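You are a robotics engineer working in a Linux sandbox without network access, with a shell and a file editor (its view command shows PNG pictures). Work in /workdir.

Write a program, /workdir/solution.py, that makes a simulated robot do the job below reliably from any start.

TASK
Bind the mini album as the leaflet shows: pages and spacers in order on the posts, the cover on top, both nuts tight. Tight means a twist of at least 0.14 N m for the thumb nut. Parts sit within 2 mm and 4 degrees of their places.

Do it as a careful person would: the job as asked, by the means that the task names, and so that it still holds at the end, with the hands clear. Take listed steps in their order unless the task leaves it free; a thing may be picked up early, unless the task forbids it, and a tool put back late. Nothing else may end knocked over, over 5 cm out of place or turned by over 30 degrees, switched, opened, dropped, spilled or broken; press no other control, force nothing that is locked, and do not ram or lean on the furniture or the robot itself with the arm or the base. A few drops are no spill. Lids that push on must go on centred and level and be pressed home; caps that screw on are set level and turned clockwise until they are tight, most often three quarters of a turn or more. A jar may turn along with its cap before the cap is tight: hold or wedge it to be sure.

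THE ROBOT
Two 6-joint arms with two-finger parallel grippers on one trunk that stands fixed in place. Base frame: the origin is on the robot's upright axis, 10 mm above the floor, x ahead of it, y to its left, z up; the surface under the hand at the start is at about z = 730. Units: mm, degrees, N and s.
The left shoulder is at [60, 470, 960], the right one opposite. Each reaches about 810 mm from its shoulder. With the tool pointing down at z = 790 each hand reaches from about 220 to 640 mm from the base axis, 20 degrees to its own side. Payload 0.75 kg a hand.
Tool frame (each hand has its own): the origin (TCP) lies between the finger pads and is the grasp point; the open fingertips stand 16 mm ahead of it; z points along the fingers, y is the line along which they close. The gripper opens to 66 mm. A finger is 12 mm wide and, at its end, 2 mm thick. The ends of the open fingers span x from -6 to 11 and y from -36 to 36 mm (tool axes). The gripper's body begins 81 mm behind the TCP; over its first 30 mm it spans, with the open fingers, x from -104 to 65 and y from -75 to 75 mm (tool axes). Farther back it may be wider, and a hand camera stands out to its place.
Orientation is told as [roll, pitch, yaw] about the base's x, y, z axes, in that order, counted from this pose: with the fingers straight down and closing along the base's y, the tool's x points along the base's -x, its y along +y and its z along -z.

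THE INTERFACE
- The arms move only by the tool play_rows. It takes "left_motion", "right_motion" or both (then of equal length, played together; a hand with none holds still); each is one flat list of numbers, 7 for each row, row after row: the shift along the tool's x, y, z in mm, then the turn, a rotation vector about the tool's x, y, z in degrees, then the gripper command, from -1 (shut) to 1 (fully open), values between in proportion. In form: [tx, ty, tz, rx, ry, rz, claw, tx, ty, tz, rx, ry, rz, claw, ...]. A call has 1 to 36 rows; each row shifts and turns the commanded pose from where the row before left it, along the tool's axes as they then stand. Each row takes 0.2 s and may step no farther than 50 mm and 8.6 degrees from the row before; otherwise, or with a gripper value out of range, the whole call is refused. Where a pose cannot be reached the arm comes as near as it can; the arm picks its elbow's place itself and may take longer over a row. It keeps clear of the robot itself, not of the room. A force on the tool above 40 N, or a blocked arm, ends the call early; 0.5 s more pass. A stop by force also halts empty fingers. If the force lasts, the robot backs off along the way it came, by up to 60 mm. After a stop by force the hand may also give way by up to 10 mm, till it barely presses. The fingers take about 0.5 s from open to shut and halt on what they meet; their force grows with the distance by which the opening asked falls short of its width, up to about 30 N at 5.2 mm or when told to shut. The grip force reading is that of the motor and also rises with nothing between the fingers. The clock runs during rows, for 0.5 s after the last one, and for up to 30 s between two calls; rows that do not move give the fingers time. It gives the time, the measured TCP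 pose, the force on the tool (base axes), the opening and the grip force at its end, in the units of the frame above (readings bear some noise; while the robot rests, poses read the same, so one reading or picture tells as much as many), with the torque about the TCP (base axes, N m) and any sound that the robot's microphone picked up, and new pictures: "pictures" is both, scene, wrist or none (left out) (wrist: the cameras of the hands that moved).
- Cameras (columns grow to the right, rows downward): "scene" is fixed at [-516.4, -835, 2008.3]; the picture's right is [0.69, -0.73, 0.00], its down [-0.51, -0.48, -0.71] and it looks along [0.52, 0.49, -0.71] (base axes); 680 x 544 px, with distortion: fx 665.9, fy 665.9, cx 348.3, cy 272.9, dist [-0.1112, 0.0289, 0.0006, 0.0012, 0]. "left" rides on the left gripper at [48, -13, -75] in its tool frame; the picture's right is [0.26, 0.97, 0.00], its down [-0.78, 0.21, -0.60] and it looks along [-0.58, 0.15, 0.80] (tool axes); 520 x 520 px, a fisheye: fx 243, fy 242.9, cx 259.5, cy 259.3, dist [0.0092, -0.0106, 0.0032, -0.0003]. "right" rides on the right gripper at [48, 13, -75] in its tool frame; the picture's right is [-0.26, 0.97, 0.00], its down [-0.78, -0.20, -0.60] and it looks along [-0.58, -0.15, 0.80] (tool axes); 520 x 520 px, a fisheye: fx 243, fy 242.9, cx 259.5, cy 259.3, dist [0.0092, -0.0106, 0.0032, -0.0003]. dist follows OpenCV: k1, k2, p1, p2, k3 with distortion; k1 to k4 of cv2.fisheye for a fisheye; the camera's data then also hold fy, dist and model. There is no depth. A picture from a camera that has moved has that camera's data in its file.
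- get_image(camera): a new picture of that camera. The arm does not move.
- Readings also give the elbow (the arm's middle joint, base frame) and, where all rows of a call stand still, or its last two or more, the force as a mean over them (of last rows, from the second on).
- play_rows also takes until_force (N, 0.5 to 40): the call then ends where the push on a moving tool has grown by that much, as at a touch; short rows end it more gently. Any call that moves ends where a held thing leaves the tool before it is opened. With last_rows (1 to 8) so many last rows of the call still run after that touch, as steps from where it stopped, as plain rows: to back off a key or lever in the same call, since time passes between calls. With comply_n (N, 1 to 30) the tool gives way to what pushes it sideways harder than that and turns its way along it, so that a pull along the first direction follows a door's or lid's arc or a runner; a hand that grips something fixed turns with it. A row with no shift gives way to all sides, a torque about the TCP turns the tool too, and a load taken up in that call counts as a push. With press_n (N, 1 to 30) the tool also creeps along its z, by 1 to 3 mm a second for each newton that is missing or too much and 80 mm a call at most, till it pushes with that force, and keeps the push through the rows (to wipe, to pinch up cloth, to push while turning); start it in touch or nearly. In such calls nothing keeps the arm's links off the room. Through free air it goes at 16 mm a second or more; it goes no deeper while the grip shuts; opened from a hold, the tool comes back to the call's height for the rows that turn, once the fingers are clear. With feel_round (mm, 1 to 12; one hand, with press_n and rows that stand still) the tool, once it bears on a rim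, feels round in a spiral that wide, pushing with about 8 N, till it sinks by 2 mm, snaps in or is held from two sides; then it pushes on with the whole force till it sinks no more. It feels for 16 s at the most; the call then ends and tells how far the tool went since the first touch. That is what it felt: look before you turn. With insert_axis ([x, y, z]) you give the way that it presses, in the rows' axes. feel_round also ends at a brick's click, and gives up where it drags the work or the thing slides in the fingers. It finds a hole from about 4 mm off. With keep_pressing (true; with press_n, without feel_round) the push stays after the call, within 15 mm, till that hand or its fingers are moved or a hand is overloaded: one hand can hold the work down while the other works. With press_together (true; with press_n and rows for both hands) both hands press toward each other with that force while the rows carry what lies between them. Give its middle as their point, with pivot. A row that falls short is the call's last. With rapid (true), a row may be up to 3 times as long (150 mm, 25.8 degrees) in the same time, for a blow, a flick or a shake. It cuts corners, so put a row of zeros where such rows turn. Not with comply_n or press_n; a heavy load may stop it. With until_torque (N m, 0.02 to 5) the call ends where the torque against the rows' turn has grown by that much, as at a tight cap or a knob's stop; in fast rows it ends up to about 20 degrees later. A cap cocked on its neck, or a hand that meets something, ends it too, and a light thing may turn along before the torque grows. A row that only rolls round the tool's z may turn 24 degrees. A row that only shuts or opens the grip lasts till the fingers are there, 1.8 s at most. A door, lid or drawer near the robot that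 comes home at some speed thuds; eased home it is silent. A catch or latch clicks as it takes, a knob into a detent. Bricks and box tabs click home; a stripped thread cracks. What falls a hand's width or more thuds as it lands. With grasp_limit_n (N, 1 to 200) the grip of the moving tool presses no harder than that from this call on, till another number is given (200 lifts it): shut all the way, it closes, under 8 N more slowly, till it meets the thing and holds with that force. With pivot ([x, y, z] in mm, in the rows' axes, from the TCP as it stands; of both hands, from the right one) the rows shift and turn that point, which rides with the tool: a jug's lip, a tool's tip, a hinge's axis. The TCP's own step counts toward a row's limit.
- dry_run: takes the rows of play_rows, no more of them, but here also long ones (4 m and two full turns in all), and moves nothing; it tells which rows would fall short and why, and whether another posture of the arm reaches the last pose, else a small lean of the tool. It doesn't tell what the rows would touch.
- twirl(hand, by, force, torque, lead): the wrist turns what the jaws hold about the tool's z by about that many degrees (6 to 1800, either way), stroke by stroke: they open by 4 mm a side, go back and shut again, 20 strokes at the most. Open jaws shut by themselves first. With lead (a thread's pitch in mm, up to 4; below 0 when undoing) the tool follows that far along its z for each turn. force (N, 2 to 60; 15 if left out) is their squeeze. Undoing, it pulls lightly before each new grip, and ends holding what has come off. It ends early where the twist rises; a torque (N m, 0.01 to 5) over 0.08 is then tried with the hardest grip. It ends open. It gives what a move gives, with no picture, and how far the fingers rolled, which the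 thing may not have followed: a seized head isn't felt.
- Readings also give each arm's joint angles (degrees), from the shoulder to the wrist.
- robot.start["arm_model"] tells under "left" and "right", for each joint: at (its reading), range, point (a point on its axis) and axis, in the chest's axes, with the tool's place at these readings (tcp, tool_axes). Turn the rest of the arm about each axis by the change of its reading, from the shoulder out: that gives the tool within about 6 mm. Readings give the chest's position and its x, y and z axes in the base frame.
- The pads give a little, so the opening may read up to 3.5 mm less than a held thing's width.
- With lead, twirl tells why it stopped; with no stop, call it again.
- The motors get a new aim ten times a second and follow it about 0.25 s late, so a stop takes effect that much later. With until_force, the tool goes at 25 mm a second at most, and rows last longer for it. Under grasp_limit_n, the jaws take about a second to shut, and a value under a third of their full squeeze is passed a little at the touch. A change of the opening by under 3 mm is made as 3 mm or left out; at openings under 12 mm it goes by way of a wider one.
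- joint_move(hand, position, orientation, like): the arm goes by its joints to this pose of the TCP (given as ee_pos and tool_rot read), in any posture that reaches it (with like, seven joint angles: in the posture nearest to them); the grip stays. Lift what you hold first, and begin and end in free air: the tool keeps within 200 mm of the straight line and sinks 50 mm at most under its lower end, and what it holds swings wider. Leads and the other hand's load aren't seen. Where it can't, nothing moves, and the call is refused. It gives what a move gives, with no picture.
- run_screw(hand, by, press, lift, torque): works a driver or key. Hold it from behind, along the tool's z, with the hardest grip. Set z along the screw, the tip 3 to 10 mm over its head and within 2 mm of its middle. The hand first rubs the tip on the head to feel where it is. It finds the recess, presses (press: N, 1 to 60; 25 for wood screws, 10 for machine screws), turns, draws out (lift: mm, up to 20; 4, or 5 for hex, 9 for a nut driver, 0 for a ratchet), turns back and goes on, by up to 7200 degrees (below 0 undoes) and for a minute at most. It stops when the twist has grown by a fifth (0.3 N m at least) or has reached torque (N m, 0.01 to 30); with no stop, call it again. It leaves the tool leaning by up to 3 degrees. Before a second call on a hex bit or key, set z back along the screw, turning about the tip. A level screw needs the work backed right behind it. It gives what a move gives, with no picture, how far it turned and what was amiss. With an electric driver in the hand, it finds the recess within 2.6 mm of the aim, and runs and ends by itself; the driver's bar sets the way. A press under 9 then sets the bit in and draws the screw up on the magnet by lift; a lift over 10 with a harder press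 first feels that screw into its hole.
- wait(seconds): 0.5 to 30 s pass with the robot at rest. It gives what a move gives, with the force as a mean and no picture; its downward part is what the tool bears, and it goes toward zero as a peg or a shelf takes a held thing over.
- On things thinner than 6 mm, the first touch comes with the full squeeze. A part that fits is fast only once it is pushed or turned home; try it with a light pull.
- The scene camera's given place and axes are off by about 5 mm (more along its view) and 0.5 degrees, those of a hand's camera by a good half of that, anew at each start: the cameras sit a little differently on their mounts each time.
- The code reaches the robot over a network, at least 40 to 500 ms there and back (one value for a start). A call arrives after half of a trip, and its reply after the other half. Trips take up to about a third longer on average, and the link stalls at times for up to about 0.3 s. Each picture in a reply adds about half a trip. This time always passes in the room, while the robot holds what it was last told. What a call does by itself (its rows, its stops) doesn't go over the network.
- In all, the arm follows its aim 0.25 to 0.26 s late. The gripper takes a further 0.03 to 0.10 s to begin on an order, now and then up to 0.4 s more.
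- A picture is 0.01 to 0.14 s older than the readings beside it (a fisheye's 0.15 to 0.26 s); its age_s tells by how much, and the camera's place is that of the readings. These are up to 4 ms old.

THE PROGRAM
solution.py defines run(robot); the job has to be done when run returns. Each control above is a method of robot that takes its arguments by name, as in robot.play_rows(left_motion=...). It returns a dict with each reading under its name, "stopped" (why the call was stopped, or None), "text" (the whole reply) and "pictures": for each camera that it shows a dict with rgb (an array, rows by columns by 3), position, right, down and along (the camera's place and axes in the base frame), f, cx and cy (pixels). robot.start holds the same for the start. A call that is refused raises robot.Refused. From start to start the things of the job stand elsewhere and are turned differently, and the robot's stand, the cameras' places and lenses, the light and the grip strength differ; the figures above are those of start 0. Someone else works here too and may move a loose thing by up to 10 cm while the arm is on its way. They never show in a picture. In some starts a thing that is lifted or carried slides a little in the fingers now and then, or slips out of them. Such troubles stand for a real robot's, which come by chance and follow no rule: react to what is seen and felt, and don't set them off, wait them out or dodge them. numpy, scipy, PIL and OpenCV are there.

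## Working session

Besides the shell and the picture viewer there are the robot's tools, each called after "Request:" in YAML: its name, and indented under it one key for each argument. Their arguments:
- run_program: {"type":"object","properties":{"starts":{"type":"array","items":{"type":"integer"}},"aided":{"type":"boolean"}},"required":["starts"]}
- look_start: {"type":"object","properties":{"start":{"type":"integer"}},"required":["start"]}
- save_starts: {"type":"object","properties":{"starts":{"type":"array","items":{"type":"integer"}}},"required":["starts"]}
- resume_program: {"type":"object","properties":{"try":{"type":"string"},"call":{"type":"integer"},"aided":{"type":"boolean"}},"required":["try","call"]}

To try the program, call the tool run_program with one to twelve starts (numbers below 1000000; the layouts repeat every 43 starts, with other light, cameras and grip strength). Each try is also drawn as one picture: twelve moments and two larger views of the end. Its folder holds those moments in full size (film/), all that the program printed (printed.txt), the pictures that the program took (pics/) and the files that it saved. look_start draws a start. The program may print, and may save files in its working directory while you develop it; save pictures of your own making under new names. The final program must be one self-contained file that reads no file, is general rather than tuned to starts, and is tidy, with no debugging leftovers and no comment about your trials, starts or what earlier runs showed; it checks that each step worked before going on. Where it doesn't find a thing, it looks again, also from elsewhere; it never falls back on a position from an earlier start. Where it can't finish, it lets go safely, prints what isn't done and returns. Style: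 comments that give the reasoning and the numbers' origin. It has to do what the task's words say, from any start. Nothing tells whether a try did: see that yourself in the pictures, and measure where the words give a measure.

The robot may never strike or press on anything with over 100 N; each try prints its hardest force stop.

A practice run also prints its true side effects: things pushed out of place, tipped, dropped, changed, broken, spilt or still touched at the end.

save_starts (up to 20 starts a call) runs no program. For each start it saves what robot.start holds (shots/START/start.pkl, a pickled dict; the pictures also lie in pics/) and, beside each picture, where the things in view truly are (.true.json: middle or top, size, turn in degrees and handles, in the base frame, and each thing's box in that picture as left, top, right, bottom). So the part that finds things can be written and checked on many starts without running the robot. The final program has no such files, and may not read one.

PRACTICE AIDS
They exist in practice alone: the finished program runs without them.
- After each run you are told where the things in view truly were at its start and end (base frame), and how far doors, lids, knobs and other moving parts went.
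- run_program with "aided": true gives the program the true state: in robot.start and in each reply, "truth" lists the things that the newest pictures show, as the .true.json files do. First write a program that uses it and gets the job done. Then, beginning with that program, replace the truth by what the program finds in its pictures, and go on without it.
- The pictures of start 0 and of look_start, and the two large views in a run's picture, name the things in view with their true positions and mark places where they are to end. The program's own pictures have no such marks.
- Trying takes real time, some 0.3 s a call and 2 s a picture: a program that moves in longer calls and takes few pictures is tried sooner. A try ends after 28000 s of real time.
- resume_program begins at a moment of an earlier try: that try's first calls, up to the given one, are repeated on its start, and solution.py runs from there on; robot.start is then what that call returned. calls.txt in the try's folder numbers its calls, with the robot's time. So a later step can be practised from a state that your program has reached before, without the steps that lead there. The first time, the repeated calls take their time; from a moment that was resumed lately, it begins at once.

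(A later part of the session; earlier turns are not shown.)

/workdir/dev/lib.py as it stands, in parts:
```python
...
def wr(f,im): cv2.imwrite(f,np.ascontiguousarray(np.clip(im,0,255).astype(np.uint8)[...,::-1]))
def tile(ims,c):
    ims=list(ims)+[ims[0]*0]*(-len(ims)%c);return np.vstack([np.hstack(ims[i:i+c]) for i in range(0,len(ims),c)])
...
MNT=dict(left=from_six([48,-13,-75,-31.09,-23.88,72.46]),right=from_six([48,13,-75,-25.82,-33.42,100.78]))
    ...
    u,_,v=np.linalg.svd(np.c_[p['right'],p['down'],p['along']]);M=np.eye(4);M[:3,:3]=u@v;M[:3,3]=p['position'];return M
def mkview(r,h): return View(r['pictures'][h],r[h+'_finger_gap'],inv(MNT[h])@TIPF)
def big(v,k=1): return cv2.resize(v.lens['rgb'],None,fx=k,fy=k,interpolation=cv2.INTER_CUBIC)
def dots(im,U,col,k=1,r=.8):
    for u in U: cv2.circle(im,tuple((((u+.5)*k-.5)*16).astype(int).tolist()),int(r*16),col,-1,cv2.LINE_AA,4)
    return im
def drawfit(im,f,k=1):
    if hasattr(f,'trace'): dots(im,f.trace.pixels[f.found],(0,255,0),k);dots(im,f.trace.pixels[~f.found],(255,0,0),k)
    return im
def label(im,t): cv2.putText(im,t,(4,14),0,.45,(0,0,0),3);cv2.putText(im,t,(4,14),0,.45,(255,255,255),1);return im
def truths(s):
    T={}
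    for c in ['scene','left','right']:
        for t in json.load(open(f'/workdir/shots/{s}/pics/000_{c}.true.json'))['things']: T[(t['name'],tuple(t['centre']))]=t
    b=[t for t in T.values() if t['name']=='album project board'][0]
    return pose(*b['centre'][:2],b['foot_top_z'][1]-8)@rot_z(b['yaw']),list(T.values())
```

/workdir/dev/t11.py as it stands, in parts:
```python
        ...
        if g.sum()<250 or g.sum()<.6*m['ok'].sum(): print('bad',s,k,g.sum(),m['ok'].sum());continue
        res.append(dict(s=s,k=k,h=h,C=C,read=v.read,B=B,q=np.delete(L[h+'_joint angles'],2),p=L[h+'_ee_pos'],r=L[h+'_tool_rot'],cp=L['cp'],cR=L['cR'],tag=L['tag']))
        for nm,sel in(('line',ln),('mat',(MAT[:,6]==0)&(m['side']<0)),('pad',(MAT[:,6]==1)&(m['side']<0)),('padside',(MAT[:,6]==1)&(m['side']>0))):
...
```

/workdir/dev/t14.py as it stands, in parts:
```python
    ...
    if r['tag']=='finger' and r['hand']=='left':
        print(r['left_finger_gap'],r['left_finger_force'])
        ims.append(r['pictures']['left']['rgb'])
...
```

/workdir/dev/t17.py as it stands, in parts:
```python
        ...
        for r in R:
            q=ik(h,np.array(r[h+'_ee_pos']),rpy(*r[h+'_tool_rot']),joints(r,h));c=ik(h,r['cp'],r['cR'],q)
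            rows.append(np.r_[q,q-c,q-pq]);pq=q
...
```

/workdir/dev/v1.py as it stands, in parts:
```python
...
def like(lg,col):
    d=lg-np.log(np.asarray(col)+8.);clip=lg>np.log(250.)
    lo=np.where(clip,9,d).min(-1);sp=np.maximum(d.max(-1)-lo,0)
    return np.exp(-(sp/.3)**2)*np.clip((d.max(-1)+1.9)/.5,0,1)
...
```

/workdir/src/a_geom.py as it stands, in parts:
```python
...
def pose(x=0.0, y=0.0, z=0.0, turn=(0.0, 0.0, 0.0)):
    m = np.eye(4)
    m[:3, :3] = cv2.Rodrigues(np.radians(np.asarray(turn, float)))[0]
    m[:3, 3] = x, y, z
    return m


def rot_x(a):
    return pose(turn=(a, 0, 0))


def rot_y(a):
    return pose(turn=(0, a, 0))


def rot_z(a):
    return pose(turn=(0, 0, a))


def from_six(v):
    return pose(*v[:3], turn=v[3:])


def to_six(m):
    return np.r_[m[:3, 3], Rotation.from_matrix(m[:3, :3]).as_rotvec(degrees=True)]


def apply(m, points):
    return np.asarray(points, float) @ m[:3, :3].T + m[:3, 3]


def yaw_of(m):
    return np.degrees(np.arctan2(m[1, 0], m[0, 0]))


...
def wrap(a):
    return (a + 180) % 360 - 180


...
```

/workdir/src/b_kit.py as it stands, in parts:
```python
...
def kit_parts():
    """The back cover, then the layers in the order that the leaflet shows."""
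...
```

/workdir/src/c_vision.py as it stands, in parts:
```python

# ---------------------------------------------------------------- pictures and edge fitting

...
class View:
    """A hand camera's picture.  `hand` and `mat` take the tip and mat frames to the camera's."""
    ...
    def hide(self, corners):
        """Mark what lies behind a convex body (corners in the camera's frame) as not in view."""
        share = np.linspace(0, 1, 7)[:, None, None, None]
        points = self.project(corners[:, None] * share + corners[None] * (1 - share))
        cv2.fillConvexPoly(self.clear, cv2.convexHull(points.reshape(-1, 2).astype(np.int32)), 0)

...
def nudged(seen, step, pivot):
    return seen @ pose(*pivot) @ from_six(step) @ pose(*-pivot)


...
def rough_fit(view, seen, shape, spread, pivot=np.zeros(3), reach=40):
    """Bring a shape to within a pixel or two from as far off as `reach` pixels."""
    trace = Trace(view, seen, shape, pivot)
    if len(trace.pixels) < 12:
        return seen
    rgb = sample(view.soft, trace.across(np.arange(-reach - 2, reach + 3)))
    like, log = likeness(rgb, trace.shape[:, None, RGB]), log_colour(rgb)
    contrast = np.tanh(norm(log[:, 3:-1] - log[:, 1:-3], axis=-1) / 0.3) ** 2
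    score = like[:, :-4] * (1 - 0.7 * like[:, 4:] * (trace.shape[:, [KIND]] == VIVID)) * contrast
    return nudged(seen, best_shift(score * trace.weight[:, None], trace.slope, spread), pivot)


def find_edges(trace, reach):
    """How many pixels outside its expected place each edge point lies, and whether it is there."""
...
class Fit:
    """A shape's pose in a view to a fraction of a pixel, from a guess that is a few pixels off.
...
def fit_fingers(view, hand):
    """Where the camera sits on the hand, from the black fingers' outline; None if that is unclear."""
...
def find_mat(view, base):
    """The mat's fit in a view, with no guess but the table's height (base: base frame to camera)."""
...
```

```bash
cd /workdir && cat > src/d_arm.py <<'E'


# ---------------------------------------------------------------- the arms

class Trouble(Exception):
    """A step did not work."""


# The tip frame lies between the fingertips, 16 mm ahead of the TCP.  Its z runs back up the
# fingers, the fingers close along its y, and the camera is on its -x side.
TIP = pose(0, 0, 16) @ rot_y(180)
MOUNT = {"left": from_six([48, -13, -75, -31.09, -23.88, 72.46]),
         "right": from_six([48, 13, -75, -25.82, -33.42, 100.78])}
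# Links, from the arm model and the readings: shoulder to elbow, elbow to wrist, wrist to TCP.
UPPER_ARM, FOREARM, HAND = (59.55, 0.0, 300.0), 300.0, 199.75
LOWEST = np.array([-170, -100, 14, -170, 12, -168.0])      # joint ranges less a margin, and short of
HIGHEST = np.array([170, 66.5, 165, 170, 122, 168.0])      # a straight elbow or wrist
BACKLASH = 0.07                                            # degrees either way, motor to link
PARKED = {"left": (330, 370, 990, -45), "right": (330, -370, 990, 45)}     # x, y, z, yaw (base frame)


class Arm:
    """One arm, steered in the mat frame.

    The readings come from the motors and are some degrees off, so every picture in which the mat
    is found refines a model of these errors (a Kalman filter); what the model leaves unexplained
    in the newest picture is kept as `anchor` for the moves that follow it.
    """

    def __init__(self, robot, hand):
        self.robot, self.hand, self.side = robot, hand, 1 if hand == "left" else -1
        self.shoulder = np.array([60.0, 470.0 * self.side, 960.0])
        self.camera = inv(MOUNT[hand]) @ TIP
        self.mat, self.anchor = np.eye(4), np.eye(4)
        # Errors: the mat's pose (6), joint zeros (6), sag (3), backlash (1), camera mount (6).
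        self.errors = np.zeros(22)
        self.doubt = np.diag(np.square([40, 40, 25, 0.05, 0.05, 6, 1, 0.6, 1, 2.5, 2, 3,
                                        0.3, 0.8, 0.3, 0.5, 0.5, 0.5, 0.5, 0.2, 0.2, 0.2]))
        self.claw, self.q, self.slack = 1.0, None, np.zeros(6)
        self.read(robot.start)
        self.asked = self.q.copy()                          # the joint angles that the motors aim for

    # ---- kinematics

    def links(self, q):
        """Base-frame poses of the six joints (each turning about its own axis) and of the tip."""
        s, m, out = -self.side, pose(*self.shoulder), []
        for step in (rot_z(s * q[0]), rot_y(q[1]), pose(*UPPER_ARM, turn=(0, q[2], 0)),
                     pose(0, 0, FOREARM, (0, 0, s * q[3])), rot_y(q[4]), rot_z(s * q[5]),
                     pose(0, 0, HAND) @ TIP):
            m = m @ step
            out.append(m)
        return out

    def chain(self, q):
        return self.links(q)[-1]

    def jacobian(self, q):
        """The tip's shift (mm) and turn (degrees) in its own axes for a degree of each joint."""
        *joints, tip = self.links(q)
        axes = np.array([m[:3, 1] if k in (1, 2, 4) else -self.side * m[:3, 2] for k, m in enumerate(joints)])
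        levers = tip[:3, 3] - np.array([m[:3, 3] for m in joints])
        return np.vstack([(np.radians(np.cross(axes, levers)) @ tip[:3, :3]).T, (axes @ tip[:3, :3]).T])

    def unchain(self, tip):
        """Joint angles for a base-frame pose of the tip, elbow up (straight where it's too far)."""
        tool, s, upper = tip @ inv(TIP), -self.side, norm(UPPER_ARM)
        w = tool[:3, 3] - HAND * tool[:3, 2] - self.shoulder
        bend = np.arccos(np.clip((w @ w - upper ** 2 - FOREARM ** 2) / (2 * upper * FOREARM), -1, 1))
        lean = np.arctan2(norm(w[:2]), w[2]) - np.arctan2(FOREARM * np.sin(bend), upper + FOREARM * np.cos(bend))
        crank = np.arctan2(UPPER_ARM[0], UPPER_ARM[2])
        swing, lean, bend = np.degrees([np.arctan2(w[1], w[0]), lean - crank, bend + crank])
        r = rot_y(-lean - bend) @ rot_z(-swing) @ tool
        wrist = np.degrees([s * np.arctan2(r[1, 2], r[0, 2]), np.arccos(np.clip(r[2, 2], -1, 1)),
                            s * np.arctan2(r[2, 1], -r[2, 0])])
        return np.r_[s * swing, lean, bend, wrist]

    @staticmethod
    def loads(q):
        """Gravity's moments on shoulder, elbow and wrist, each about 1 with the arm stretched out."""
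        a, b, c = np.sin(np.radians([q[1] + 11, q[1] + q[2], q[1] + q[2] + q[4]]))
        return a + 0.6 * b + 0.15 * c, b + 0.25 * c, c

    def bending(self, q, slack):
        """The matrix that takes errors[6:16] to the links' angles less the motors'."""
        return np.c_[np.eye(6), np.eye(6)[:, [1, 2, 4]] * self.loads(q), slack]

    def modelled(self, q, slack):
        true = q + slack + self.bending(q, slack) @ self.errors[6:16]
        return inv(self.mat @ from_six(self.errors[:6])) @ self.chain(true) @ from_six(self.errors[16:])

    @property
    def tip(self):
        """Where the tip frame is now."""
        return self.modelled(self.q, self.slack) @ self.anchor

    def joints_for(self, tip):
        base = self.mat @ from_six(self.errors[:6]) @ tip @ inv(from_six(self.errors[16:]) @ self.anchor)
        true = self.unchain(base)
        return true - self.bending(true, np.zeros(6)) @ self.errors[6:16]

    def room(self, tip):
        """Degrees left to the nearest joint limit at a pose; below zero it is out of reach."""
        q = self.joints_for(tip)
        return min((q - LOWEST).min(), (HIGHEST - q).min())

    def from_base(self, m):
        return inv(self.mat @ from_six(self.errors[:6])) @ m

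    def bearing(self, point):
        """The direction from the shoulder to a point."""
        x, y = point[:2] - self.from_base(pose(*self.shoulder))[:2, 3]
        return np.degrees(np.arctan2(y, x))

    # ---- readings and pictures

    def read(self, reply):
        """Take in a reply.  The joint angles come in steps of 0.1, so the TCP's pose refines them."""
        self.reply, h = reply, self.hand
        q = np.delete(np.array(reply[h + "_joint angles"], float), 2)
        roll, pitch, yaw = reply[h + "_tool_rot"]
        tip = pose(*reply[h + "_ee_pos"]) @ rot_z(yaw) @ rot_y(pitch) @ rot_x(roll) @ pose(0, 0, -16)
        weight = 1 / np.repeat([0.15, 0.05], 3)
        rows = self.jacobian(q) * weight[:, None]
        q += np.linalg.solve(rows.T @ rows + np.eye(6) / 0.03 ** 2,
                             rows.T @ (to_six(inv(self.chain(q)) @ tip) * weight))
        if self.q is not None:
            turned_by = np.where(abs(q - self.q) > 0.05, q - self.q, 0)
            self.slack = np.clip(self.slack - turned_by, -BACKLASH, BACKLASH)
        self.q, self.gap = q, reply[h + "_finger_gap"]

    def picture(self):
        if self.hand not in self.reply["pictures"]:
            self.reply = dict(self.reply, pictures=self.robot.get_image(camera=self.hand)["pictures"])
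        view = View(self.reply["pictures"][self.hand], self.gap, self.camera)
        self.reply = dict(self.reply, pictures={})
        return view

    def learn(self, tip):
        """Refine the model from a pose of the tip that a picture gave."""
        prior = self.errors.copy()
        for _ in range(3):
            guess = self.modelled(self.q, self.slack)
            r, p = guess[:3, :3], guess[:3, 3]
            by_mat = -np.block([[r.T, np.radians(r.T @ np.cross(np.eye(3), p).T)], [0 * r, r.T]])
            slope = np.c_[by_mat, self.jacobian(self.q) @ self.bending(self.q, self.slack), np.eye(6)]
            noise = np.diag(np.repeat([0.5, 0.12], 3) ** 2)
            gain = self.doubt @ slope.T @ inv(slope @ self.doubt @ slope.T + noise)
            self.errors = prior + gain @ (to_six(inv(guess) @ tip) + slope @ (self.errors - prior))
        self.doubt -= gain @ slope @ self.doubt
        self.anchor = inv(self.modelled(self.q, self.slack)) @ tip

    def look(self, hidden=()):
        """A picture with the mat found in it.  `hidden`: corners of the things that cover the mat."""
        view = self.picture()
        guess, pivot = self.camera @ inv(self.tip), self.tip[:3, 3]
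        whole = view.clear.copy()
        for corners in hidden:
            view.hide(apply(guess, corners))
        fit = Fit(view, guess, MAT_SHAPE, (2, 2, 2, 0.5, 0.5, 0.5), pivot)
        for spread in ((3, 3, 3, 1, 1, 1), (12, 12, 8, 3, 3, 3)):
            if fit.share < 0.75:
                seen = rough_fit(view, guess, MAT_SHAPE, spread, pivot, reach=4 * spread[0] + 4)
                fit = max(fit, Fit(view, seen, MAT_SHAPE, spread, pivot), key=lambda f: f.count)
        view.clear, view.fit = whole, fit
        view.placed = fit.share > 0.5 and fit.count > 60
        if view.placed:
            self.learn(inv(fit.seen) @ self.camera)
        view.mat = self.camera @ inv(self.tip)
        return view

    # ---- moving

    def friction(self, q):
        """Per joint: how far it sags from its aim, and how far it trails it in either direction."""
        load = self.loads(q)[0]
        return (np.array([0, 0.95 * load - 0.55, 0, 0, 0, 0]),
                np.array([0.15, 0.55 + 0.47 * abs(load), 0.4, 0.2, 0.25, 0.15]))

    def send(self, aims, still=0, picture=False, **options):
        """Play rows that take the motors' aim through these joint angles, then `still` rows of rest."""
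        rows, at = [], self.chain(self.asked)
        for aim in aims:
            goal = self.chain(aim)
            whole = to_six(inv(at) @ goal)
            parts = int(max(norm(whole[:3]) / 48, norm(whole[3:]) / 8.4)) + 1
            for left in range(parts, 0, -1):
                step = to_six(inv(at) @ goal) / left
                at = at @ from_six(step)
                rows.append([*step, self.claw])
            self.asked = np.array(aim)
        rows += [[0.0] * 6 + [self.claw]] * still
        for k in range(0, len(rows), 36):
            if picture and k + 36 >= len(rows):
                options["pictures"] = "wrist"
            options[self.hand + "_motion"] = np.ravel(rows[k:k + 36]).tolist()
            self.read(self.robot.play_rows(**options))
            if self.reply["stopped"] or any("out of reach" in key for key in self.reply):
                self.asked = self.q - self.friction(self.q)[0]
                return False
        return True

    def follow(self, path, least=0.03, **options):
        """Move the joints along a path, each aimed ahead by as much as its friction holds it back."""
        aims, aim, last = [], self.asked.copy(), self.q.copy()
        for q in path:
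            sag, band = self.friction(q)
            go = abs(q - last) > least
            aim[go] = (q - sag + band * np.sign(q - last))[go]
            last[go] = q[go]
            aims.append(aim.copy())
        driven = last != self.q
        done = self.send(aims, **options)
        if done:                       # what is left over shows how the aim truly stands
            self.asked += 0.5 * (self.q - last) * driven
        return done

    def move(self, *tips, step=35.0, **options):
        """Go through these poses of the tip on straight lines, `step` mm in each row at the most."""
        path, q, at = [], self.q, self.tip
        for tip in tips:
            if self.room(tip) < -3:
                raise Trouble("a pose is out of reach")
            goal = self.joints_for(tip)
            goal += BACKLASH * np.sign(goal - q - self.slack)
            a, b = self.chain(q), self.chain(goal)
            rows = int(max(norm(tip[:3, 3] - at[:3, 3]) / step, abs(goal - q).max() / 9,
                           norm(to_six(inv(a) @ b)[3:]) / 7.5)) + 1
            for share in np.arange(1, rows) / rows:
                between = self.chain(q + share * (goal - q))
                between[:3, 3] = a[:3, 3] + share * (b[:3, 3] - a[:3, 3])
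                path.append(np.clip(self.unchain(between), LOWEST - 2, HIGHEST + 3))
            path.append(goal)
            q, at = goal, tip
        return self.follow(path, **options)

    def grip(self, gap, still=3, **options):
        """Open or shut the fingers to a gap in mm."""
        self.claw = float(np.clip(gap / 33 - 1, -1, 1))
        return self.send([], still, **options)

    def park(self):
        x, y, z, yaw = PARKED[self.hand]
        self.move(self.from_base(pose(x, y, z) @ rot_z(yaw)))
E
python - <<'E'
f='/workdir/src/c_vision.py';s=open(f).read()
s=s.replace('''* contrast
    return nudged(seen, best_shift''','''* contrast
    grey, line = log.mean(-1), trace.shape[:, KIND] == LINE
    ridge = np.clip((grey[:, 2:-2] - np.maximum(grey[:, :-4], grey[:, 4:])) / 0.04, 0, 1)
    score[line] = (ridge * like[:, :-4] * like[:, 4:])[line]
    return nudged(seen, best_shift''')
open(f,'w').write(s)
E
cd /workdir && cat > dev/u4.py <<'E'
from lib import *
class R: pass
for s in(0,5,6,20,22):
    L=pickle.load(open(f'runs/007_start{s}/log.pkl','rb'));B,_=truths(s);rb=R();rb.start=L[0];ims=[]
    for h in MNT:
        a=Arm(rb,h);v=a.picture();a.camera=a.camera@from_six(fit_fingers(v,a.camera))
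        assert abs(a.unchain(a.chain(a.q))-a.q).max()<1e-6
        f=find_mat(v,a.camera@inv(a.tip));m=a.tip@inv(a.camera)@f.seen;a.mat=pose(*m[:3,3])@rot_z(yaw_of(m));a.learn(inv(f.seen)@a.camera)
        E=[];t=time.time()
        for r in L[1:]:
            a.read(r)
            if h in r['pictures'] and r['hand']==h:
                p=a.tip;v=a.look([apply(q.slot,[[x*80,y*q.width/2,3] for x in(1,-1) for y in(1,-1)]) for q in kit_parts()]);e=to_six(inv(p)@a.tip);E.append([v.fit.share*100,v.fit.count,norm(e[:3])*10,norm(e[3:])*100])
                if v.fit.share<.6 and r['tag']!='finger': ims.append(label(drawfit(big(v),v.fit),f'{s} {v.fit.share:.2f}'))
        print(s,h,(time.time()-t)/len(E),to_six(a.from_base(B)),a.errors[6:]);print(np.array(E).T.round().astype(int))
    if ims: wr(f'dev/o{s}.png',tile(ims[:6],3))
E
python dev/u4.py
```

```text
0 left 0.05054044723510742 [-4.46 -1.58 -0.15  0.05  0.07  1.07] [ 0.42 -0.01 -0.71  0.58 -2.2  -0.4   0.08  0.86 -0.2   0.26 -0.47 -0.21  0.31  0.06 -0.2  -0.  ]
[[ 77  76  86  82  85  81  79  74  77  75  75  77  82  80  77  77  88  90  89  92  91  90  75  79  77  82  56  60  63  69  71  69  54]
 [175 495 554 520 474 489 508 522 539 507 518 548 477 506 408 473 347 395 378 335 340 383 451 535 487 401  24  29  36  45  45  46  24]
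 [ 26  35  13  18  15  21  14  14   9  13  11  10   3  14  10  11  13  17  18  19  10  10  12  15  20   4   0   0   0   0   0   0   0]
 [ 71  26  21  18  77 133  80  33   6   7  14  24  30  28  25  41  29  64  30  13  23  22  71  90  76  26   0   0   0   0   0   0   0]]
0 right 0.10970489571734172 [-6.93 -6.18 -0.86  0.12  0.06  1.98] [-1.28  0.15 -0.4  -0.9   1.76  4.75 -0.04  0.44 -0.11 -0.33 -0.12  0.35  0.82 -0.07 -0.09 -0.02]
[[ 64  67  80  84  81  82  73  75  70  73  72  74  76  77  85  60  73  70  73  70  73  75  82  72  69  63  63  59  59  62  61  56  58  63  67  75  68  78  84  91  78]
 [248 505 388 410 456 428 464 492 469 477 504 444 493 476 284 384 476 461 486 461 501 488 403 441 502 355  70  64  65  69  67  62  64 486 457 448 419 138 185 184 129]
 [ 85  15  18  17  10  11  14  12   6   9  10   8   9  14  13   9  12   8   8  10  19  18  10   8   9  11  18   9  30  18   3  58  70   3  11   4  10  19   8   8  13]
 [ 26  20  27  10  12  13   5  12  17  23  12  10   6  22  23  38  29   8   5  19  11   2   7  16   8  12  23  33  68  46   7  86 106  30  26  22  15  10  23  23  36]]
5 left 0.1188093391624657 [-17.7   13.69  -1.67   0.28   0.15   1.57] [ 0.74 -0.11 -0.43  4.17 -1.61 -1.11  0.06  0.57 -0.44 -0.59 -0.39  0.38  0.67  0.07 -0.19 -0.  ]
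[[ 61  68  73  72  73  68  68  66  66  65  66  67  63  75  65  76  75  74  75  72  75  75  79  67  77  69  44  51  49  58  58  60  50  87  90  95  90]
 [139 414 505 457 343 470 523 509 500 474 506 527 431 431 289 530 392 393 412 390 404 417 384 313 434 491  25  28  33  46  50  51  26 132 135 137 133]
 [ 70  13  27   5  21  10   7   6  13  11   4   7  14  17  21  15   7   4   9  10  10   3  14  12  14  16   0   0   0   0   0   0   0  17  14  16   6]
 [109  51  37   9  29  15   2   6   2   5   6   9  21  36  46  22  51  32  14  18  19  12  24  49  42   8   0   0   0   0   0   0   0  41  20  33   9]]
5 right 0.07841233305028968 [ -5.42 -11.47  -2.46  -0.16  -0.15   0.38] [-0.32 -0.06 -0.47 -1.65 -0.83 -1.73  0.08  0.09 -0.11 -0.38 -0.71  0.25  0.9  -0.12 -0.21  0.01]
[[ 77  80  77  76  83  74  76  75  77  76  79  76  74  78  74  74  75  77  77  78  75  76  74  75  83  77  59  62  63  67  69  72  59  71  68  73  70]
 [316 630 413 441 338 480 426 427 457 437 473 450 556 412 497 555 508 520 507 541 502 503 529 497 261 360  65  70  76 100 108 122  65 420 398 375 349]
 [ 38  21  21   7   9   9  10   7   7  20   8  10   7   4  24  15  17  11   9   4   3   7   6   5   8   4  14  14  12   1   3   2   5   4   5   2   3]
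 [ 17   8  11  25  26   7  15  29  15  30  20  16  36  24  36  14  23   8   2  10  31  32  34  28  19  17  28  25  21   9   7   5   3  23   9  14  16]]
6 left 0.030765301472431904 [-1.5   4.08 -1.24 -0.03 -0.01  0.51] [ 0.26 -0.32 -0.13 -0.22  1.02 -0.79  0.11  0.21 -0.04 -0.18 -0.27 -0.26  0.74  0.02 -0.25 -0.  ]
[[ 89  86  86  83  85  88  87  85  90  88  91  90  88  90  90  87  89  87  86  89  91  89  89  83  90  74  82  84  86  85  84  86  83  96  92  94 100]
 [379 696 676 550 448 612 492 483 538 536 537 501 504 586 654 596 404 407 413 418 403 400 648 425 655 286 160 173 180 189 195 204 158 136 107 103  83]
 [ 24  24  10  14  18  14  11  11   6  14  23  25  20  10   8  10  14  18   7   4  16  15  10   9  22  25  13  11   1   5   7   1   8  11  10  11  10]
 [ 24  45  24  39  17   4  41  33  25  34  23  17  26   8  29  45  25  18   8  11  31  26  22  38  43  26  20  18   4  15  15   2  22  25  21  22  19]]
6 right 0.0498560957006506 [-2.06 -7.62  0.2   0.17 -0.08  1.08] [-0.88  0.2  -0.29  0.19 -0.12  0.85 -0.02  0.37  0.11 -0.33 -0.31  0.52  0.34 -0.05 -0.09 -0.  ]
[[ 67  78  87  85  78  85  73  74  76  78  80  76  85  87  83  83  73  75  73  76  73  75  79  86  80  85  73  79  81  81  79  78  77  94  92  90  96]
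 [109 459 551 439 475 620 351 383 408 400 409 410 548 642 604 596 411 408 428 415 426 417 496 637 469 554  27  31  31  31  31  30  28 171 168 240 128]
 [ 48  27  14  31  11  31  22  10  16  13  10  15  23  14  11  22  18   8   9  21  17   7   3  12  14   8   0   0   0   0   0   0   0  10  14  11   8]
 [ 60  34  40  37  84  40  45  35  33  52  21  12  34  30  16  17  55  70  13  20  14  22  65  76  34  65   0   0   0   0   0   0   0  22  37   9  13]]
20 left 0.036627737251487935 [ 7.34 -9.22 -2.91 -0.04 -0.09 -1.48] [-1.72 -1.04  0.49  2.24 -0.38  2.99  0.42 -0.29 -0.15 -0.48 -0.19  0.24  0.8   0.12 -0.03  0.01]
[[ 63  78  81  82  79  80  86  85  85  87  84  86  80  83  87  92  85  84  85  85  85  84  84  78  84  78  81  81  81  81  80  78  80  75  67  84  78]
 [218 539 523 492 539 518 551 552 548 561 536 547 479 496 598 529 555 584 538 608 590 584 634 505 545 470  90  84  84  91 101 116  88 240 325 214 332]
 [ 94  18  37  25   5  18  14   7  12   4  12  15   9  10  13  14  16   4   4  11   8   2   4  11   9  15   6   5   4   9   3   3   5  10   3  11  13]
 [ 62  55  65  34  37  22  44  46   6   9  17  42  40  14  14  23  33   5  15   6  13  17   9  43  51  30  33  14  10  20   7   4  12  20  12  27  36]]
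20 right 0.05889177966762234 [ -0.72 -13.99  -1.67  -0.05  -0.09  -0.1 ] [ 0.17 -0.01 -0.67 -1.52 -2.59  0.69  0.04  0.36 -0.11 -0.51 -0.5   0.05  0.62  0.   -0.18 -0.  ]
[[ 73  73  74  73  83  82  76  82  82  75  77  79  72  79  65  79  83  86  86  84  88  85  79  73  80  75  62  63  67  69  71  74  61  91  87  87  88]
 [223 486 479 453 296 521 425 463 465 437 408 443 467 447 358 383 340 357 371 356 377 365 535 474 552 484  42  41  58  68  75  90  41 194 195 178 151]
 [ 34  26  12  17  17  11  11  17  43  62  18   5   8   4  10  21  15   6   9   9  11  18   9  10  18  15   0   0   0  12   4   2   0  15   7   7   9]
 [ 21  21  21  35  21  20  13  18  14  40  24  20  16  15  28  37  30   8  18  11  17  22  16  13  13  16   0   0   0  31   6  15   0  37  17   4  11]]
22 left 0.08607875978624499 [-1.76  5.24 -0.79 -0.09 -0.06  0.15] [ 0.1   0.1  -1.09  1.07  0.55 -0.24 -0.03  0.7   0.07 -0.19 -0.47 -0.05  0.11  0.04 -0.12 -0.  ]
[[ 62  70  75  77  74  77  79  80  79  76  78  76  75  75  80  71  74  73  74  71  73  74  71  78  68  82  49  53  60  60  57  60  53  89  68  96  94]
 [184 407 545 574 541 476 425 408 431 418 416 414 504 546 395 462 428 420 439 428 392 425 425 495 375 593  38  45  73  79  75  79  40 136 189 135 114]
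 [ 35  27  12  16  12  27  12  10  12   4  16  16   9   9   9  17  19   9  15  16  21  26  31  19  14  12   0   0  19   7   3  26   0  41   5  11   4]
 [ 36  36  19  17   6  68  54   3  17   3  56  54  17  10  38  15  27  20  13  15  22  26  26  18  43  37   0   0  13  12  10  35   0  29  28  42  31]]
22 right 0.10055104461876122 [ 1.57 -5.23 -1.43 -0.05 -0.07 -1.14] [ 1.78  0.13 -0.96 -3.21 -2.7  -3.95  0.1   0.69  0.04 -0.44 -0.53  0.51  0.74 -0.01 -0.13  0.02]
[[ 61  59  70  72  74  74  68  68  69  70  70  70  83  75  71  72  72  68  72  69  71  72  77  79  76  73  97  92  83  77  76  73  95  85  81  78  72]
 [204 399 483 497 516 410 411 427 429 407 461 445 438 491 456 506 429 423 445 418 446 445 509 548 403 437  85  93 119 142 158 197  86 398 289 319 235]
 [ 71  33  21  14  13  16  12  12   7   9  18  24  20  15   4  18  18  21  18  21  14   8   9   6   7   9   9   3   2  11   3   7   8   5   5   6   6]
 [ 43  48  19  24  10  51  58  22  14  32  40  37  29  26  25  16  15  28  17  18  16  33  38  43  16  16  30  15   6  12  12  15  13  28  16  13  20]]
```

```bash
cd /workdir && cat > src/z_dev.py <<'E'


# ======== DEV OVERLAY
import pickle, sys, time, traceback
np.set_printoptions(suppress=True, precision=2, linewidth=220)
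VIEWS, CALLS, NOTES = [], [], []
def note(*a):
    NOTES.append(f"[c{len(CALLS)} v{len(VIEWS)-1}] " + " ".join(f"{x:.2f}" if isinstance(x, (float, np.floating)) else str(x) for x in a))
class Spy:
    def __init__(s, r): s._r = r; s.start = r.start; s.Refused = r.Refused; s.last = r.start
    def __getattr__(s, n):
        f = getattr(s._r, n)
        def g(**k):
            r = f(**k); s.last = r
            CALLS.append((n, k, {a: b for a, b in r.items() if a != 'pictures'}))
            odd = [x for x in r if not x.startswith(('left_', 'right_', 'chest')) and x not in ('time', 'stopped', 'text', 'pictures', 'truth')]
            if r.get('stopped') or odd: note('   !!', n, r.get('stopped'), {x: r[x] for x in odd})
            return r
        return g
_picture = Arm.picture
def picture(self):
    v = _picture(self); f = sys._getframe(1); st = []
    while f and f.f_code.co_name != 'run': st.append(f.f_code.co_name); f = f.f_back
    v.info = dict(hand=self.hand, call=len(CALLS), stack=st[::-1], q=self.q.copy(), guess=self.tip, truth=getattr(self.robot, 'last', {}).get('truth'))
    v.fits = []
    if len(VIEWS) > 12: VIEWS[-12] = slim(VIEWS[-12])
    VIEWS.append(v); return v
Arm.picture = picture
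_fit = Fit.__init__
def fit_init(self, view, seen, shape, *a, **k):
    _fit(self, view, seen, shape, *a, **k)
    if hasattr(view, 'fits') and hasattr(self, 'trace'): view.fits.append(dict(px=self.trace.pixels.astype(np.float32), found=self.found, share=self.share, seen=self.seen, mat=shape is MAT_SHAPE))
Fit.__init__ = fit_init
def slim(v):
    if isinstance(v, dict): return v
    return dict(v.info, lens=v.lens, gap=v.gap, cam=v.hand, mat=v.mat, fits=v.fits, placed=getattr(v, 'placed', None))
_run = run
def run(robot):
    t = time.process_time()
    try: _run(Spy(robot))
    except BaseException: note(traceback.format_exc()); print(traceback.format_exc()[-600:])
    finally:
        note('cpu', time.process_time() - t)
        open('notes.txt', 'w').write('\n'.join(NOTES) + '\n')
        pickle.dump(dict(views=[slim(v) for v in VIEWS], calls=CALLS), open('log.pkl', 'wb'))
E
cat > dev/x_base.py <<'E'

def corners(part, m=None, top=THICK):
    return apply(part.pose if m is None else m, [[x * 80, y * part.width / 2, z] for x in (1, -1) for y in (1, -1) for z in (0, top)])
def level(m, z=None):
    return pose(m[0, 3], m[1, 3], m[2, 3] if z is None else z) @ rot_z(yaw_of(m))
def up(m, h): return pose(0, 0, h) @ m
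class X:
    def __init__(s, robot):
        s.robot = robot; s.arms = {h: Arm(robot, h) for h in ('left', 'right')}; s.parts = kit_parts(); s.back = s.parts[0]
        for a in s.arms.values(): a.park()
        for a in s.arms.values():
            a.move(pose(380, 150 * a.side, 960) @ rot_z(-90 * a.side), still=1, picture=True)
            v = a.picture(); a.camera = a.camera @ from_six(fit_fingers(v, a.camera))
            f = find_mat(v, a.camera @ inv(a.tip)); m = a.tip @ inv(a.camera) @ f.seen; a.mat = level(m); a.learn(inv(f.seen) @ a.camera)
            note('mat', f.share, to_six(m)); a.park()
    def look(s, a, held=None):
        return a.look([corners(p, a.tip @ p.inhand if p is held else None) for p in s.parts])
    def locate(s, v, p, sp=3.):
        seen = rough_fit(v, v.mat @ p.pose, p.shape, (sp, sp, 0, 0, 0, sp * .7), reach=int(8 * sp))
        f = Fit(v, seen, p.shape, (3, 3, .2, .1, .1, 2)); m = inv(v.mat) @ f.seen
        note('locate', p.name, f.share, to_six(inv(p.pose) @ m), 'mat', v.fit.share)
        p.pose = level(m, p.pose[2, 3])
    def servo(s, a, T, held=None, tol=.8, n=5, step=15):
        for i in range(n):
            a.move(T, step=step, still=1, picture=True); e0 = to_six(inv(T) @ a.tip); v = s.look(a, held); e = to_six(inv(T) @ a.tip)
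            note('servo', e0, e, v.fit.share)
            if norm(e[:3]) < tol: break
        return v
    def pick(s, a, p, x=0, tilt=0, depth=2.5, force=None):
        flip = 0 if abs(wrap(a.bearing(p.pose[:3, 3]) - yaw_of(p.pose) - 30 * a.side)) < 90 else 180
        g = pose(x, 0, -depth) @ rot_z(flip) @ rot_y(-tilt) @ pose(3, 0, 0)
        a.claw = min(1, (p.width + 16) / 33 - 1)
        a.move(up(p.pose @ g, 90), up(p.pose @ g, 55), still=1, picture=True); s.locate(s.look(a), p)
        s.locate(s.servo(a, up(p.pose @ g, 14), tol=1.5), p, 1.)
        s.servo(a, p.pose @ g, tol=1.2, step=5, n=3)
        a.grip(0, still=5, picture=True, **({'grasp_limit_n': force} if force else {})); v = s.look(a); p.inhand = inv(a.tip) @ p.pose
        note('grip', a.gap, a.reply[a.hand + '_finger_force'], to_six(a.tip)); s.inhand(v, p)
        a.move(up(a.tip, 60), step=15, still=1, picture=True); s.inhand(s.look(a, p), p); note('lifted', a.gap, to_six(a.tip @ p.inhand))
    def inhand(s, v, p):
        seen = rough_fit(v, v.hand @ p.inhand, p.shape, (1.5, 1, 1.5, 1, 3, 1), reach=20)
        f = Fit(v, seen, p.shape, (3, 3, 3, 3, 3, 3)); p.inhand = inv(v.hand) @ f.seen
        note('inhand', p.name, f.share, to_six(inv(p.inhand)), np.sqrt(np.diag(f.cov)))
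    def put(s, a, p, M):
        a.move(up(M, 60) @ inv(p.inhand), up(M, 25) @ inv(p.inhand), still=1, picture=True); s.inhand(s.look(a, p), p)
        s.servo(a, up(M, .5) @ inv(p.inhand), p, tol=2, step=6, n=2); p.pose = level(a.tip @ p.inhand, M[2, 3])
        a.grip(p.width + 16); a.move(up(a.tip, 55), step=15, still=1, picture=True); s.locate(s.look(a), p)
    def site(s, Y=-110):
        a = s.arms['left']; xs = np.arange(-200, 200, 5.); B = inv(a.from_base(np.eye(4)))
        return pose(xs[np.argmin([abs(apply(B, [x, Y, 0])[1]) for x in xs])], Y, 0)
E
cat > dev/x1.py <<'E'
def run(robot):
    s = X(robot); a = s.arms['right']; b = s.back
    s.pick(a, b, tilt=15, depth=0.)
    s.put(a, b, s.site())
    p = s.parts[1]; s.pick(a, p)
    a.move(up(b.pose, 70) @ inv(p.inhand), up(b.pose, 45) @ inv(p.inhand), still=1, picture=True); s.inhand(s.look(a, p), p)
    def rel(): return to_six(inv(b.pose @ pose(0, 18, 0)) @ a.tip @ p.inhand @ pose(0, 18, 0))
    for z in (38, 35, 34, 33, 33, 33, 31, 29, 27, 24, 20):
        a.move(up(b.pose, z) @ inv(p.inhand), step=3, still=1, picture=True); r = rel(); s.inhand(s.look(a, p), p); note('z', z, r, rel(), a.reply['right_ft_force'])
E
cat > mk.sh <<'E'
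#!/bin/bash
# usage: mk.sh [extra files]  -> dev build ; mk.sh final
cd /workdir
if [ "$1" = final ]; then cat src/[a-y]_*.py | grep -v '^ *note(' > solution.py; else cat src/[a-y]_*.py "$@" src/z_dev.py > solution.py; fi
python -m py_compile solution.py
E
chmod +x mk.sh; ./mk.sh dev/x_base.py dev/x1.py
cat > dev/show.py <<'E'
from lib import *
def load(run): return pickle.load(open(glob.glob(f'/workdir/runs/{run}')[0]+'/log.pkl','rb'))
def view(d):
    v=View(d['lens'],d['gap'],d['cam']);v.mat=d['mat'];v.placed=d['placed'];return v
if __name__=='__main__':
    V=load(sys.argv[1])['views'];ims=[];opt=[a for a in sys.argv[2:] if a[0].isalpha()];k=2 if 'z' in opt else 1
    for i in [int(a) for a in sys.argv[2:] if not a[0].isalpha()]:
        d=V[i];im=cv2.resize(d['lens']['rgb'],None,fx=k,fy=k,interpolation=cv2.INTER_CUBIC)
        if 'f' in opt:
            for f in d['fits']:
                if not f['mat'] or 'm' in opt: dots(im,f['px'][f['found']],(0,255,0),k);dots(im,f['px'][~f['found']],(255,0,0),k)
        im=im[100:720,200:840] if k==2 else im[:440]
        ims.append(label(np.ascontiguousarray(im),f"v{i%len(V)} c{d['call']} {d['hand']} {'>'.join(d['stack'][-4:-1])}"))
    wr('/workdir/dev/a.png',tile(ims,min(len(ims),2 if k==2 else 3)))
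E
```

```text
(no output)
```

Request:
run_program:
  starts: [2]
  aided: true

```text
start 2: the program ran to its end; ended at 9 s after 3 calls; force stops 0; side effects: none; picture: runs/009_start2/film.png
truly, at the start (base frame, mm): album back cover middle [484.0, -11.0, 771.0], turned -93.0 degrees; album page middle [521.0, -218.0, 759.0], turned -93.0 degrees; spacer strip middle [373.0, 199.0, 757.0], turned -93.0 degrees; album page middle [450.0, 195.0, 759.0], turned -93.0 degrees; spacer strip middle [354.0, -211.0, 757.0], turned -93.0 degrees; album page middle [540.0, 191.0, 757.0], turned -93.0 degrees; album front cover middle [434.0, -214.0, 757.0], turned -93.0 degrees; thumb nut middle [273.0, -202.0, 755.0], turned 172.0 degrees; thumb nut middle [323.0, 217.0, 755.0], turned -27.0 degrees; album project board middle [424.0, -9.0, 747.0], turned -93.0 degrees
truly, at the end (base frame, mm): album back cover middle [484.0, -11.0, 771.0], turned -93.0 degrees; album page middle [521.0, -218.0, 759.0], turned -93.0 degrees; spacer strip middle [373.0, 199.0, 757.0], turned -93.0 degrees; album page middle [450.0, 195.0, 759.0], turned -93.0 degrees; spacer strip middle [354.0, -211.0, 757.0], turned -93.0 degrees; album page middle [540.0, 191.0, 757.0], turned -93.0 degrees; album front cover middle [434.0, -214.0, 757.0], turned -93.0 degrees; thumb nut middle [273.0, -202.0, 755.0], turned 172.0 degrees; thumb nut middle [323.0, 217.0, 755.0], turned -27.0 degrees
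Traceback (most recent call last):
  File "solution.py", line 775, in run
    try: _run(Spy(robot))
         ~~~~^^^^^^^^^^^^
  File "solution.py", line 728, in run
    s = X(robot); a = s.arms['right']; b = s.back
  File "solution.py", line 690, in __init__
    v = a.picture(); a.camera = a.camera @ from_six(fit_fingers(v, a.camera))
                                           ~~~~~~~~^^^^^^^^^^^^^^^^^^^^^^^^^^
  File "solution.py", line 33, in from_six
    return pose(*v[:3], turn=v[3:])
                 ~^^^^
TypeError: 'NoneType' object is not subscriptable
```

```bash
cd /workdir && cat $(ls -d runs/* | tail -1)/notes.txt
```

```text
[c1 v-1]    !! play_rows None {"left joints allow a turn about the tool's z of": [240.0, -100.0]}
[c2 v-1]    !! play_rows None {"right joints allow a turn about the tool's z of": [90.0, -250.0]}
[c3 v-1]    !! play_rows None {'left hand out of reach, approached as far as the arm can': 'row 18 (row 18: joint 5 at its end (1 is at the shoulder); short by 9.0 mm and 4.0 degrees)', "left joints allow a turn about the tool's z of": [310.0, -40.0]}
[c3 v0] Traceback (most recent call last):
  File "solution.py", line 775, in run
    try: _run(Spy(robot))
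         ~~~~^^^^^^^^^^^^
  File "solution.py", line 728, in run
    s = X(robot); a = s.arms['right']; b = s.back
  File "solution.py", line 690, in __init__
    v = a.picture(); a.camera = a.camera @ from_six(fit_fingers(v, a.camera))
                                           ~~~~~~~~^^^^^^^^^^^^^^^^^^^^^^^^^^
  File "solution.py", line 33, in from_six
    return pose(*v[:3], turn=v[3:])
                 ~^^^^
TypeError: 'NoneType' object is not subscriptable

[c3 v0] cpu 0.06
```

```bash
cd /workdir && python - <<'E'
import sys;sys.path.insert(0,'dev')
from show import *
L=load('009*')
for n,k,r in L['calls']: print(r['text']); print(np.array([v for a,v in k.items() if 'motion' in a][0]).reshape(-1,7)[-4:])
S=pickle.load(open('shots/2/start.pkl','rb'));print(S['arm_model']['left'])
E
python dev/show.py '009*' 0
```

```text
time: 2.4
left_ee_pos: [323.1, 364.9, 1119.2]
left_tool_rot: [0.5, -1.2, 44.6]
left_ft_force: [6.5, -3.0, 3.2]
left_ft_torque: [-0.1, -0.19, -0.05]
left_finger_gap: 66.0
left_finger_force: 0.0
left_joint angles: [22.7, -13.5, 0.0, 93.3, -1.3, 100.2, 67.0]
left_elbow: [49.0, 475.0, 1265.9]
right_ee_pos: [263.1, -121.3, 1077.9]
right_tool_rot: [-0.5, 0.5, 0.1]
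right_ft_force: [-1.8, -1.2, -0.8]
right_ft_torque: [0.12, -0.15, -0.02]
right_finger_gap: 66.0
right_finger_force: 0.2
right_joint angles: [59.7, 9.4, 0.0, 74.6, 0.2, 96.7, 59.6]
right_elbow: [114.1, -377.1, 1246.0]
left joints allow a turn about the tool's z of: [240.0, -100.0]
chest position: [0.1, 0.0, 960.0]
chest axes: [[1.0, 0.0, 0.0], [0.0, 1.0, 0.0], [0.0, 0.0, 1.0]]
[[-10.33  23.28  -6.74   0.03  -0.04  -4.99   1.  ]
 [-12.33  22.29  -6.66   0.05  -0.05  -4.99   1.  ]
 [-14.21  21.    -6.57   0.02  -0.05  -4.99   1.  ]
 [-16.04  19.84  -6.47   0.08  -0.04  -4.99   1.  ]]
time: 5.0
left_ee_pos: [323.0, 365.9, 1118.7]
left_tool_rot: [0.6, -1.2, 44.8]
left_ft_force: [6.6, -3.4, 3.6]
left_ft_torque: [-0.08, -0.21, 0.01]
left_finger_gap: 66.0
left_finger_force: 0.0
left_joint angles: [22.5, -13.5, 0.0, 93.4, -1.3, 100.2, 67.0]
left_elbow: [49.0, 475.0, 1265.9]
right_ee_pos: [199.6, -369.1, 1152.7]
right_tool_rot: [0.1, -1.0, -44.3]
right_ft_force: [4.6, 4.6, 3.9]
right_ft_torque: [0.21, -0.15, 0.0]
right_finger_gap: 66.0
right_finger_force: 0.0
right_joint angles: [36.9, -32.1, 0.0, 101.3, -1.0, 110.6, 80.9]
right_elbow: [-27.1, -536.1, 1246.1]
right joints allow a turn about the tool's z of: [90.0, -250.0]
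chest position: [0.1, 0.0, 960.0]
chest axes: [[1.0, 0.0, 0.0], [0.0, 1.0, 0.0], [0.0, 0.0, 1.0]]
[[ -5.51 -24.98  -7.56  -0.04  -0.02   4.5    1.  ]
 [ -7.45 -24.61  -7.48  -0.08  -0.02   4.5    1.  ]
 [ -9.36 -23.81  -7.43  -0.06  -0.02   4.5    1.  ]
 [-11.19 -23.01  -7.36  -0.07  -0.02   4.5    1.  ]]
time: 9.2
left_ee_pos: [412.5, 227.5, 1178.5]
left_tool_rot: [-0.5, -0.5, 101.3]
left_ft_force: [-11.6, 8.4, -10.8]
left_ft_torque: [-0.13, -0.16, -0.03]
left_finger_gap: 66.0
left_finger_force: 0.1
left_joint angles: [34.9, 25.4, 0.0, 29.4, -0.8, 125.2, 135.7]
left_elbow: [209.9, 366.1, 1205.1]
left hand out of reach, approached as far as the arm can: row 18 (row 18: joint 5 at its end (1 is at the shoulder); short by 9.0 mm and 4.0 degrees)
right_ee_pos: [199.6, -369.9, 1152.5]
right_tool_rot: [0.0, -1.0, -44.5]
right_ft_force: [4.6, 3.7, 4.4]
right_ft_torque: [0.17, -0.16, 0.0]
right_finger_gap: 66.0
right_finger_force: 0.0
right_joint angles: [36.8, -32.2, 0.0, 101.3, -1.0, 110.6, 80.9]
right_elbow: [-27.6, -535.0, 1246.1]
left joints allow a turn about the tool's z of: [310.0, -40.0]
chest position: [0.1, 0.0, 960.0]
chest axes: [[1.0, 0.0, 0.0], [0.0, 1.0, 0.0], [0.0, 0.0, 1.0]]
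[[12.25 -1.68 -7.97 -0.06 -0.06 -7.46  1.  ]
 [12.35 -0.07 -7.98 -0.05 -0.06 -7.46  1.  ]
 [12.24  1.55 -7.98 -0.05 -0.06 -7.46  1.  ]
 [ 0.    0.    0.    0.    0.    0.    1.  ]]
{'at': [51.19, 13.39, 0.01, 71.86, -0.07, 95.52, 51.18], 'range': [[-175.0, 175.0], [-104.0, 70.0], [0.0, 0.0], [2.0, 178.0], [-175.0, 175.0], [-105.0, 126.0], [-175.0, 175.0]], 'point': [[60.0, 470.0, -48.0], [60.0, 470.0, 0.0], [60.0, 470.0, 0.0], [139.9, 370.7, 278.0], [264.8, 215.4, 294.6], [327.2, 137.7, 302.9], [326.5, 138.9, 198.2]], 'axis': [[0.0, 0.0, -1.0], [0.7792, 0.6268, 0.0], [0.0, 0.0, 0.0], [0.7792, 0.6268, 0.0], [-0.6246, 0.7765, -0.0828], [0.7792, 0.6268, 0.0011], [0.0075, -0.0111, 0.9999]], 'slides': [False, False, False, False, False, False, False], 'tcp': [325.8, 140.0, 103.2], 'tool_axes': [[-1.0, -0.0008, 0.0067], [-0.0007, 0.9999, 0.0111], [-0.0067, 0.0111, -0.9999]]}
```

View /workdir/dev/a.png

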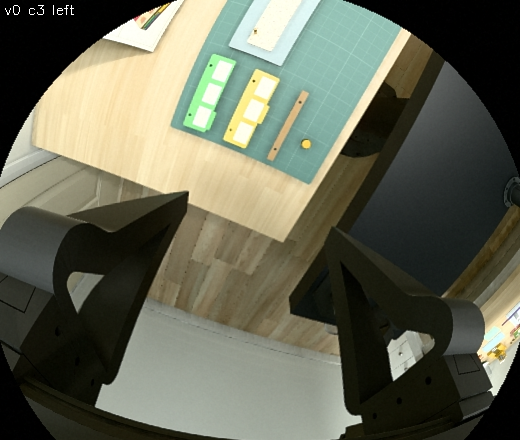

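```bash
cd /workdir && python - <<'E'
f='src/d_arm.py';s=open(f).read()
s=s.replace("rows, at = [], self.chain(self.asked)\n","rows, at = [], self.chain(self.asked) @ inv(TIP)\n").replace("goal = self.chain(aim)\n","goal = self.chain(aim) @ inv(TIP)\n");open(f,'w').write(s)
f='src/z_dev.py';s=open(f).read()
s=s.replace("('left_', 'right_', 'chest')","('left_', 'right_', 'chest', 'left joints', 'right joints')");open(f,'w').write(s)
E
./mk.sh dev/x_base.py dev/x1.py
cat > n.sh <<'E'
#!/bin/bash
cd /workdir; n=$(ls runs | tail -1 | cut -d_ -f1); for d in runs/${1:-${n}_*}; do echo "== $d"; cat $d/notes.txt; done
E
chmod +x n.sh
```

```text
(no output)
```

Request:
run_program:
  starts: [2]
  aided: true

```text
start 2: the program ran to its end; ended at 73 s after 43 calls; force stops 0; side effects: al blue is still touched; picture: runs/010_start2/film.png
truly, at the start (base frame, mm): album back cover middle [484.0, -11.0, 771.0], turned -93.0 degrees; album page middle [521.0, -218.0, 759.0], turned -93.0 degrees; spacer strip middle [373.0, 199.0, 757.0], turned -93.0 degrees; album page middle [450.0, 195.0, 759.0], turned -93.0 degrees; spacer strip middle [354.0, -211.0, 757.0], turned -93.0 degrees; album page middle [540.0, 191.0, 757.0], turned -93.0 degrees; album front cover middle [434.0, -214.0, 757.0], turned -93.0 degrees; thumb nut middle [273.0, -202.0, 755.0], turned 172.0 degrees; thumb nut middle [323.0, 217.0, 755.0], turned -27.0 degrees; album project board middle [424.0, -9.0, 747.0], turned -93.0 degrees
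truly, at the end (base frame, mm): album back cover middle [313.0, 8.0, 763.0], turned -93.0 degrees; album page middle [310.0, 10.0, 780.0], turned -93.0 degrees; spacer strip middle [373.0, 199.0, 757.0], turned -93.0 degrees; album page middle [450.0, 195.0, 759.0], turned -93.0 degrees; spacer strip middle [354.0, -211.0, 757.0], turned -93.0 degrees; album page middle [540.0, 191.0, 757.0], turned -93.0 degrees; album front cover middle [434.0, -214.0, 757.0], turned -93.0 degrees; thumb nut middle [273.0, -202.0, 755.0], turned 172.0 degrees; thumb nut middle [323.0, 217.0, 755.0], turned -27.0 degrees; album project board middle [424.0, -9.0, 747.0], turned -93.0 degrees
```

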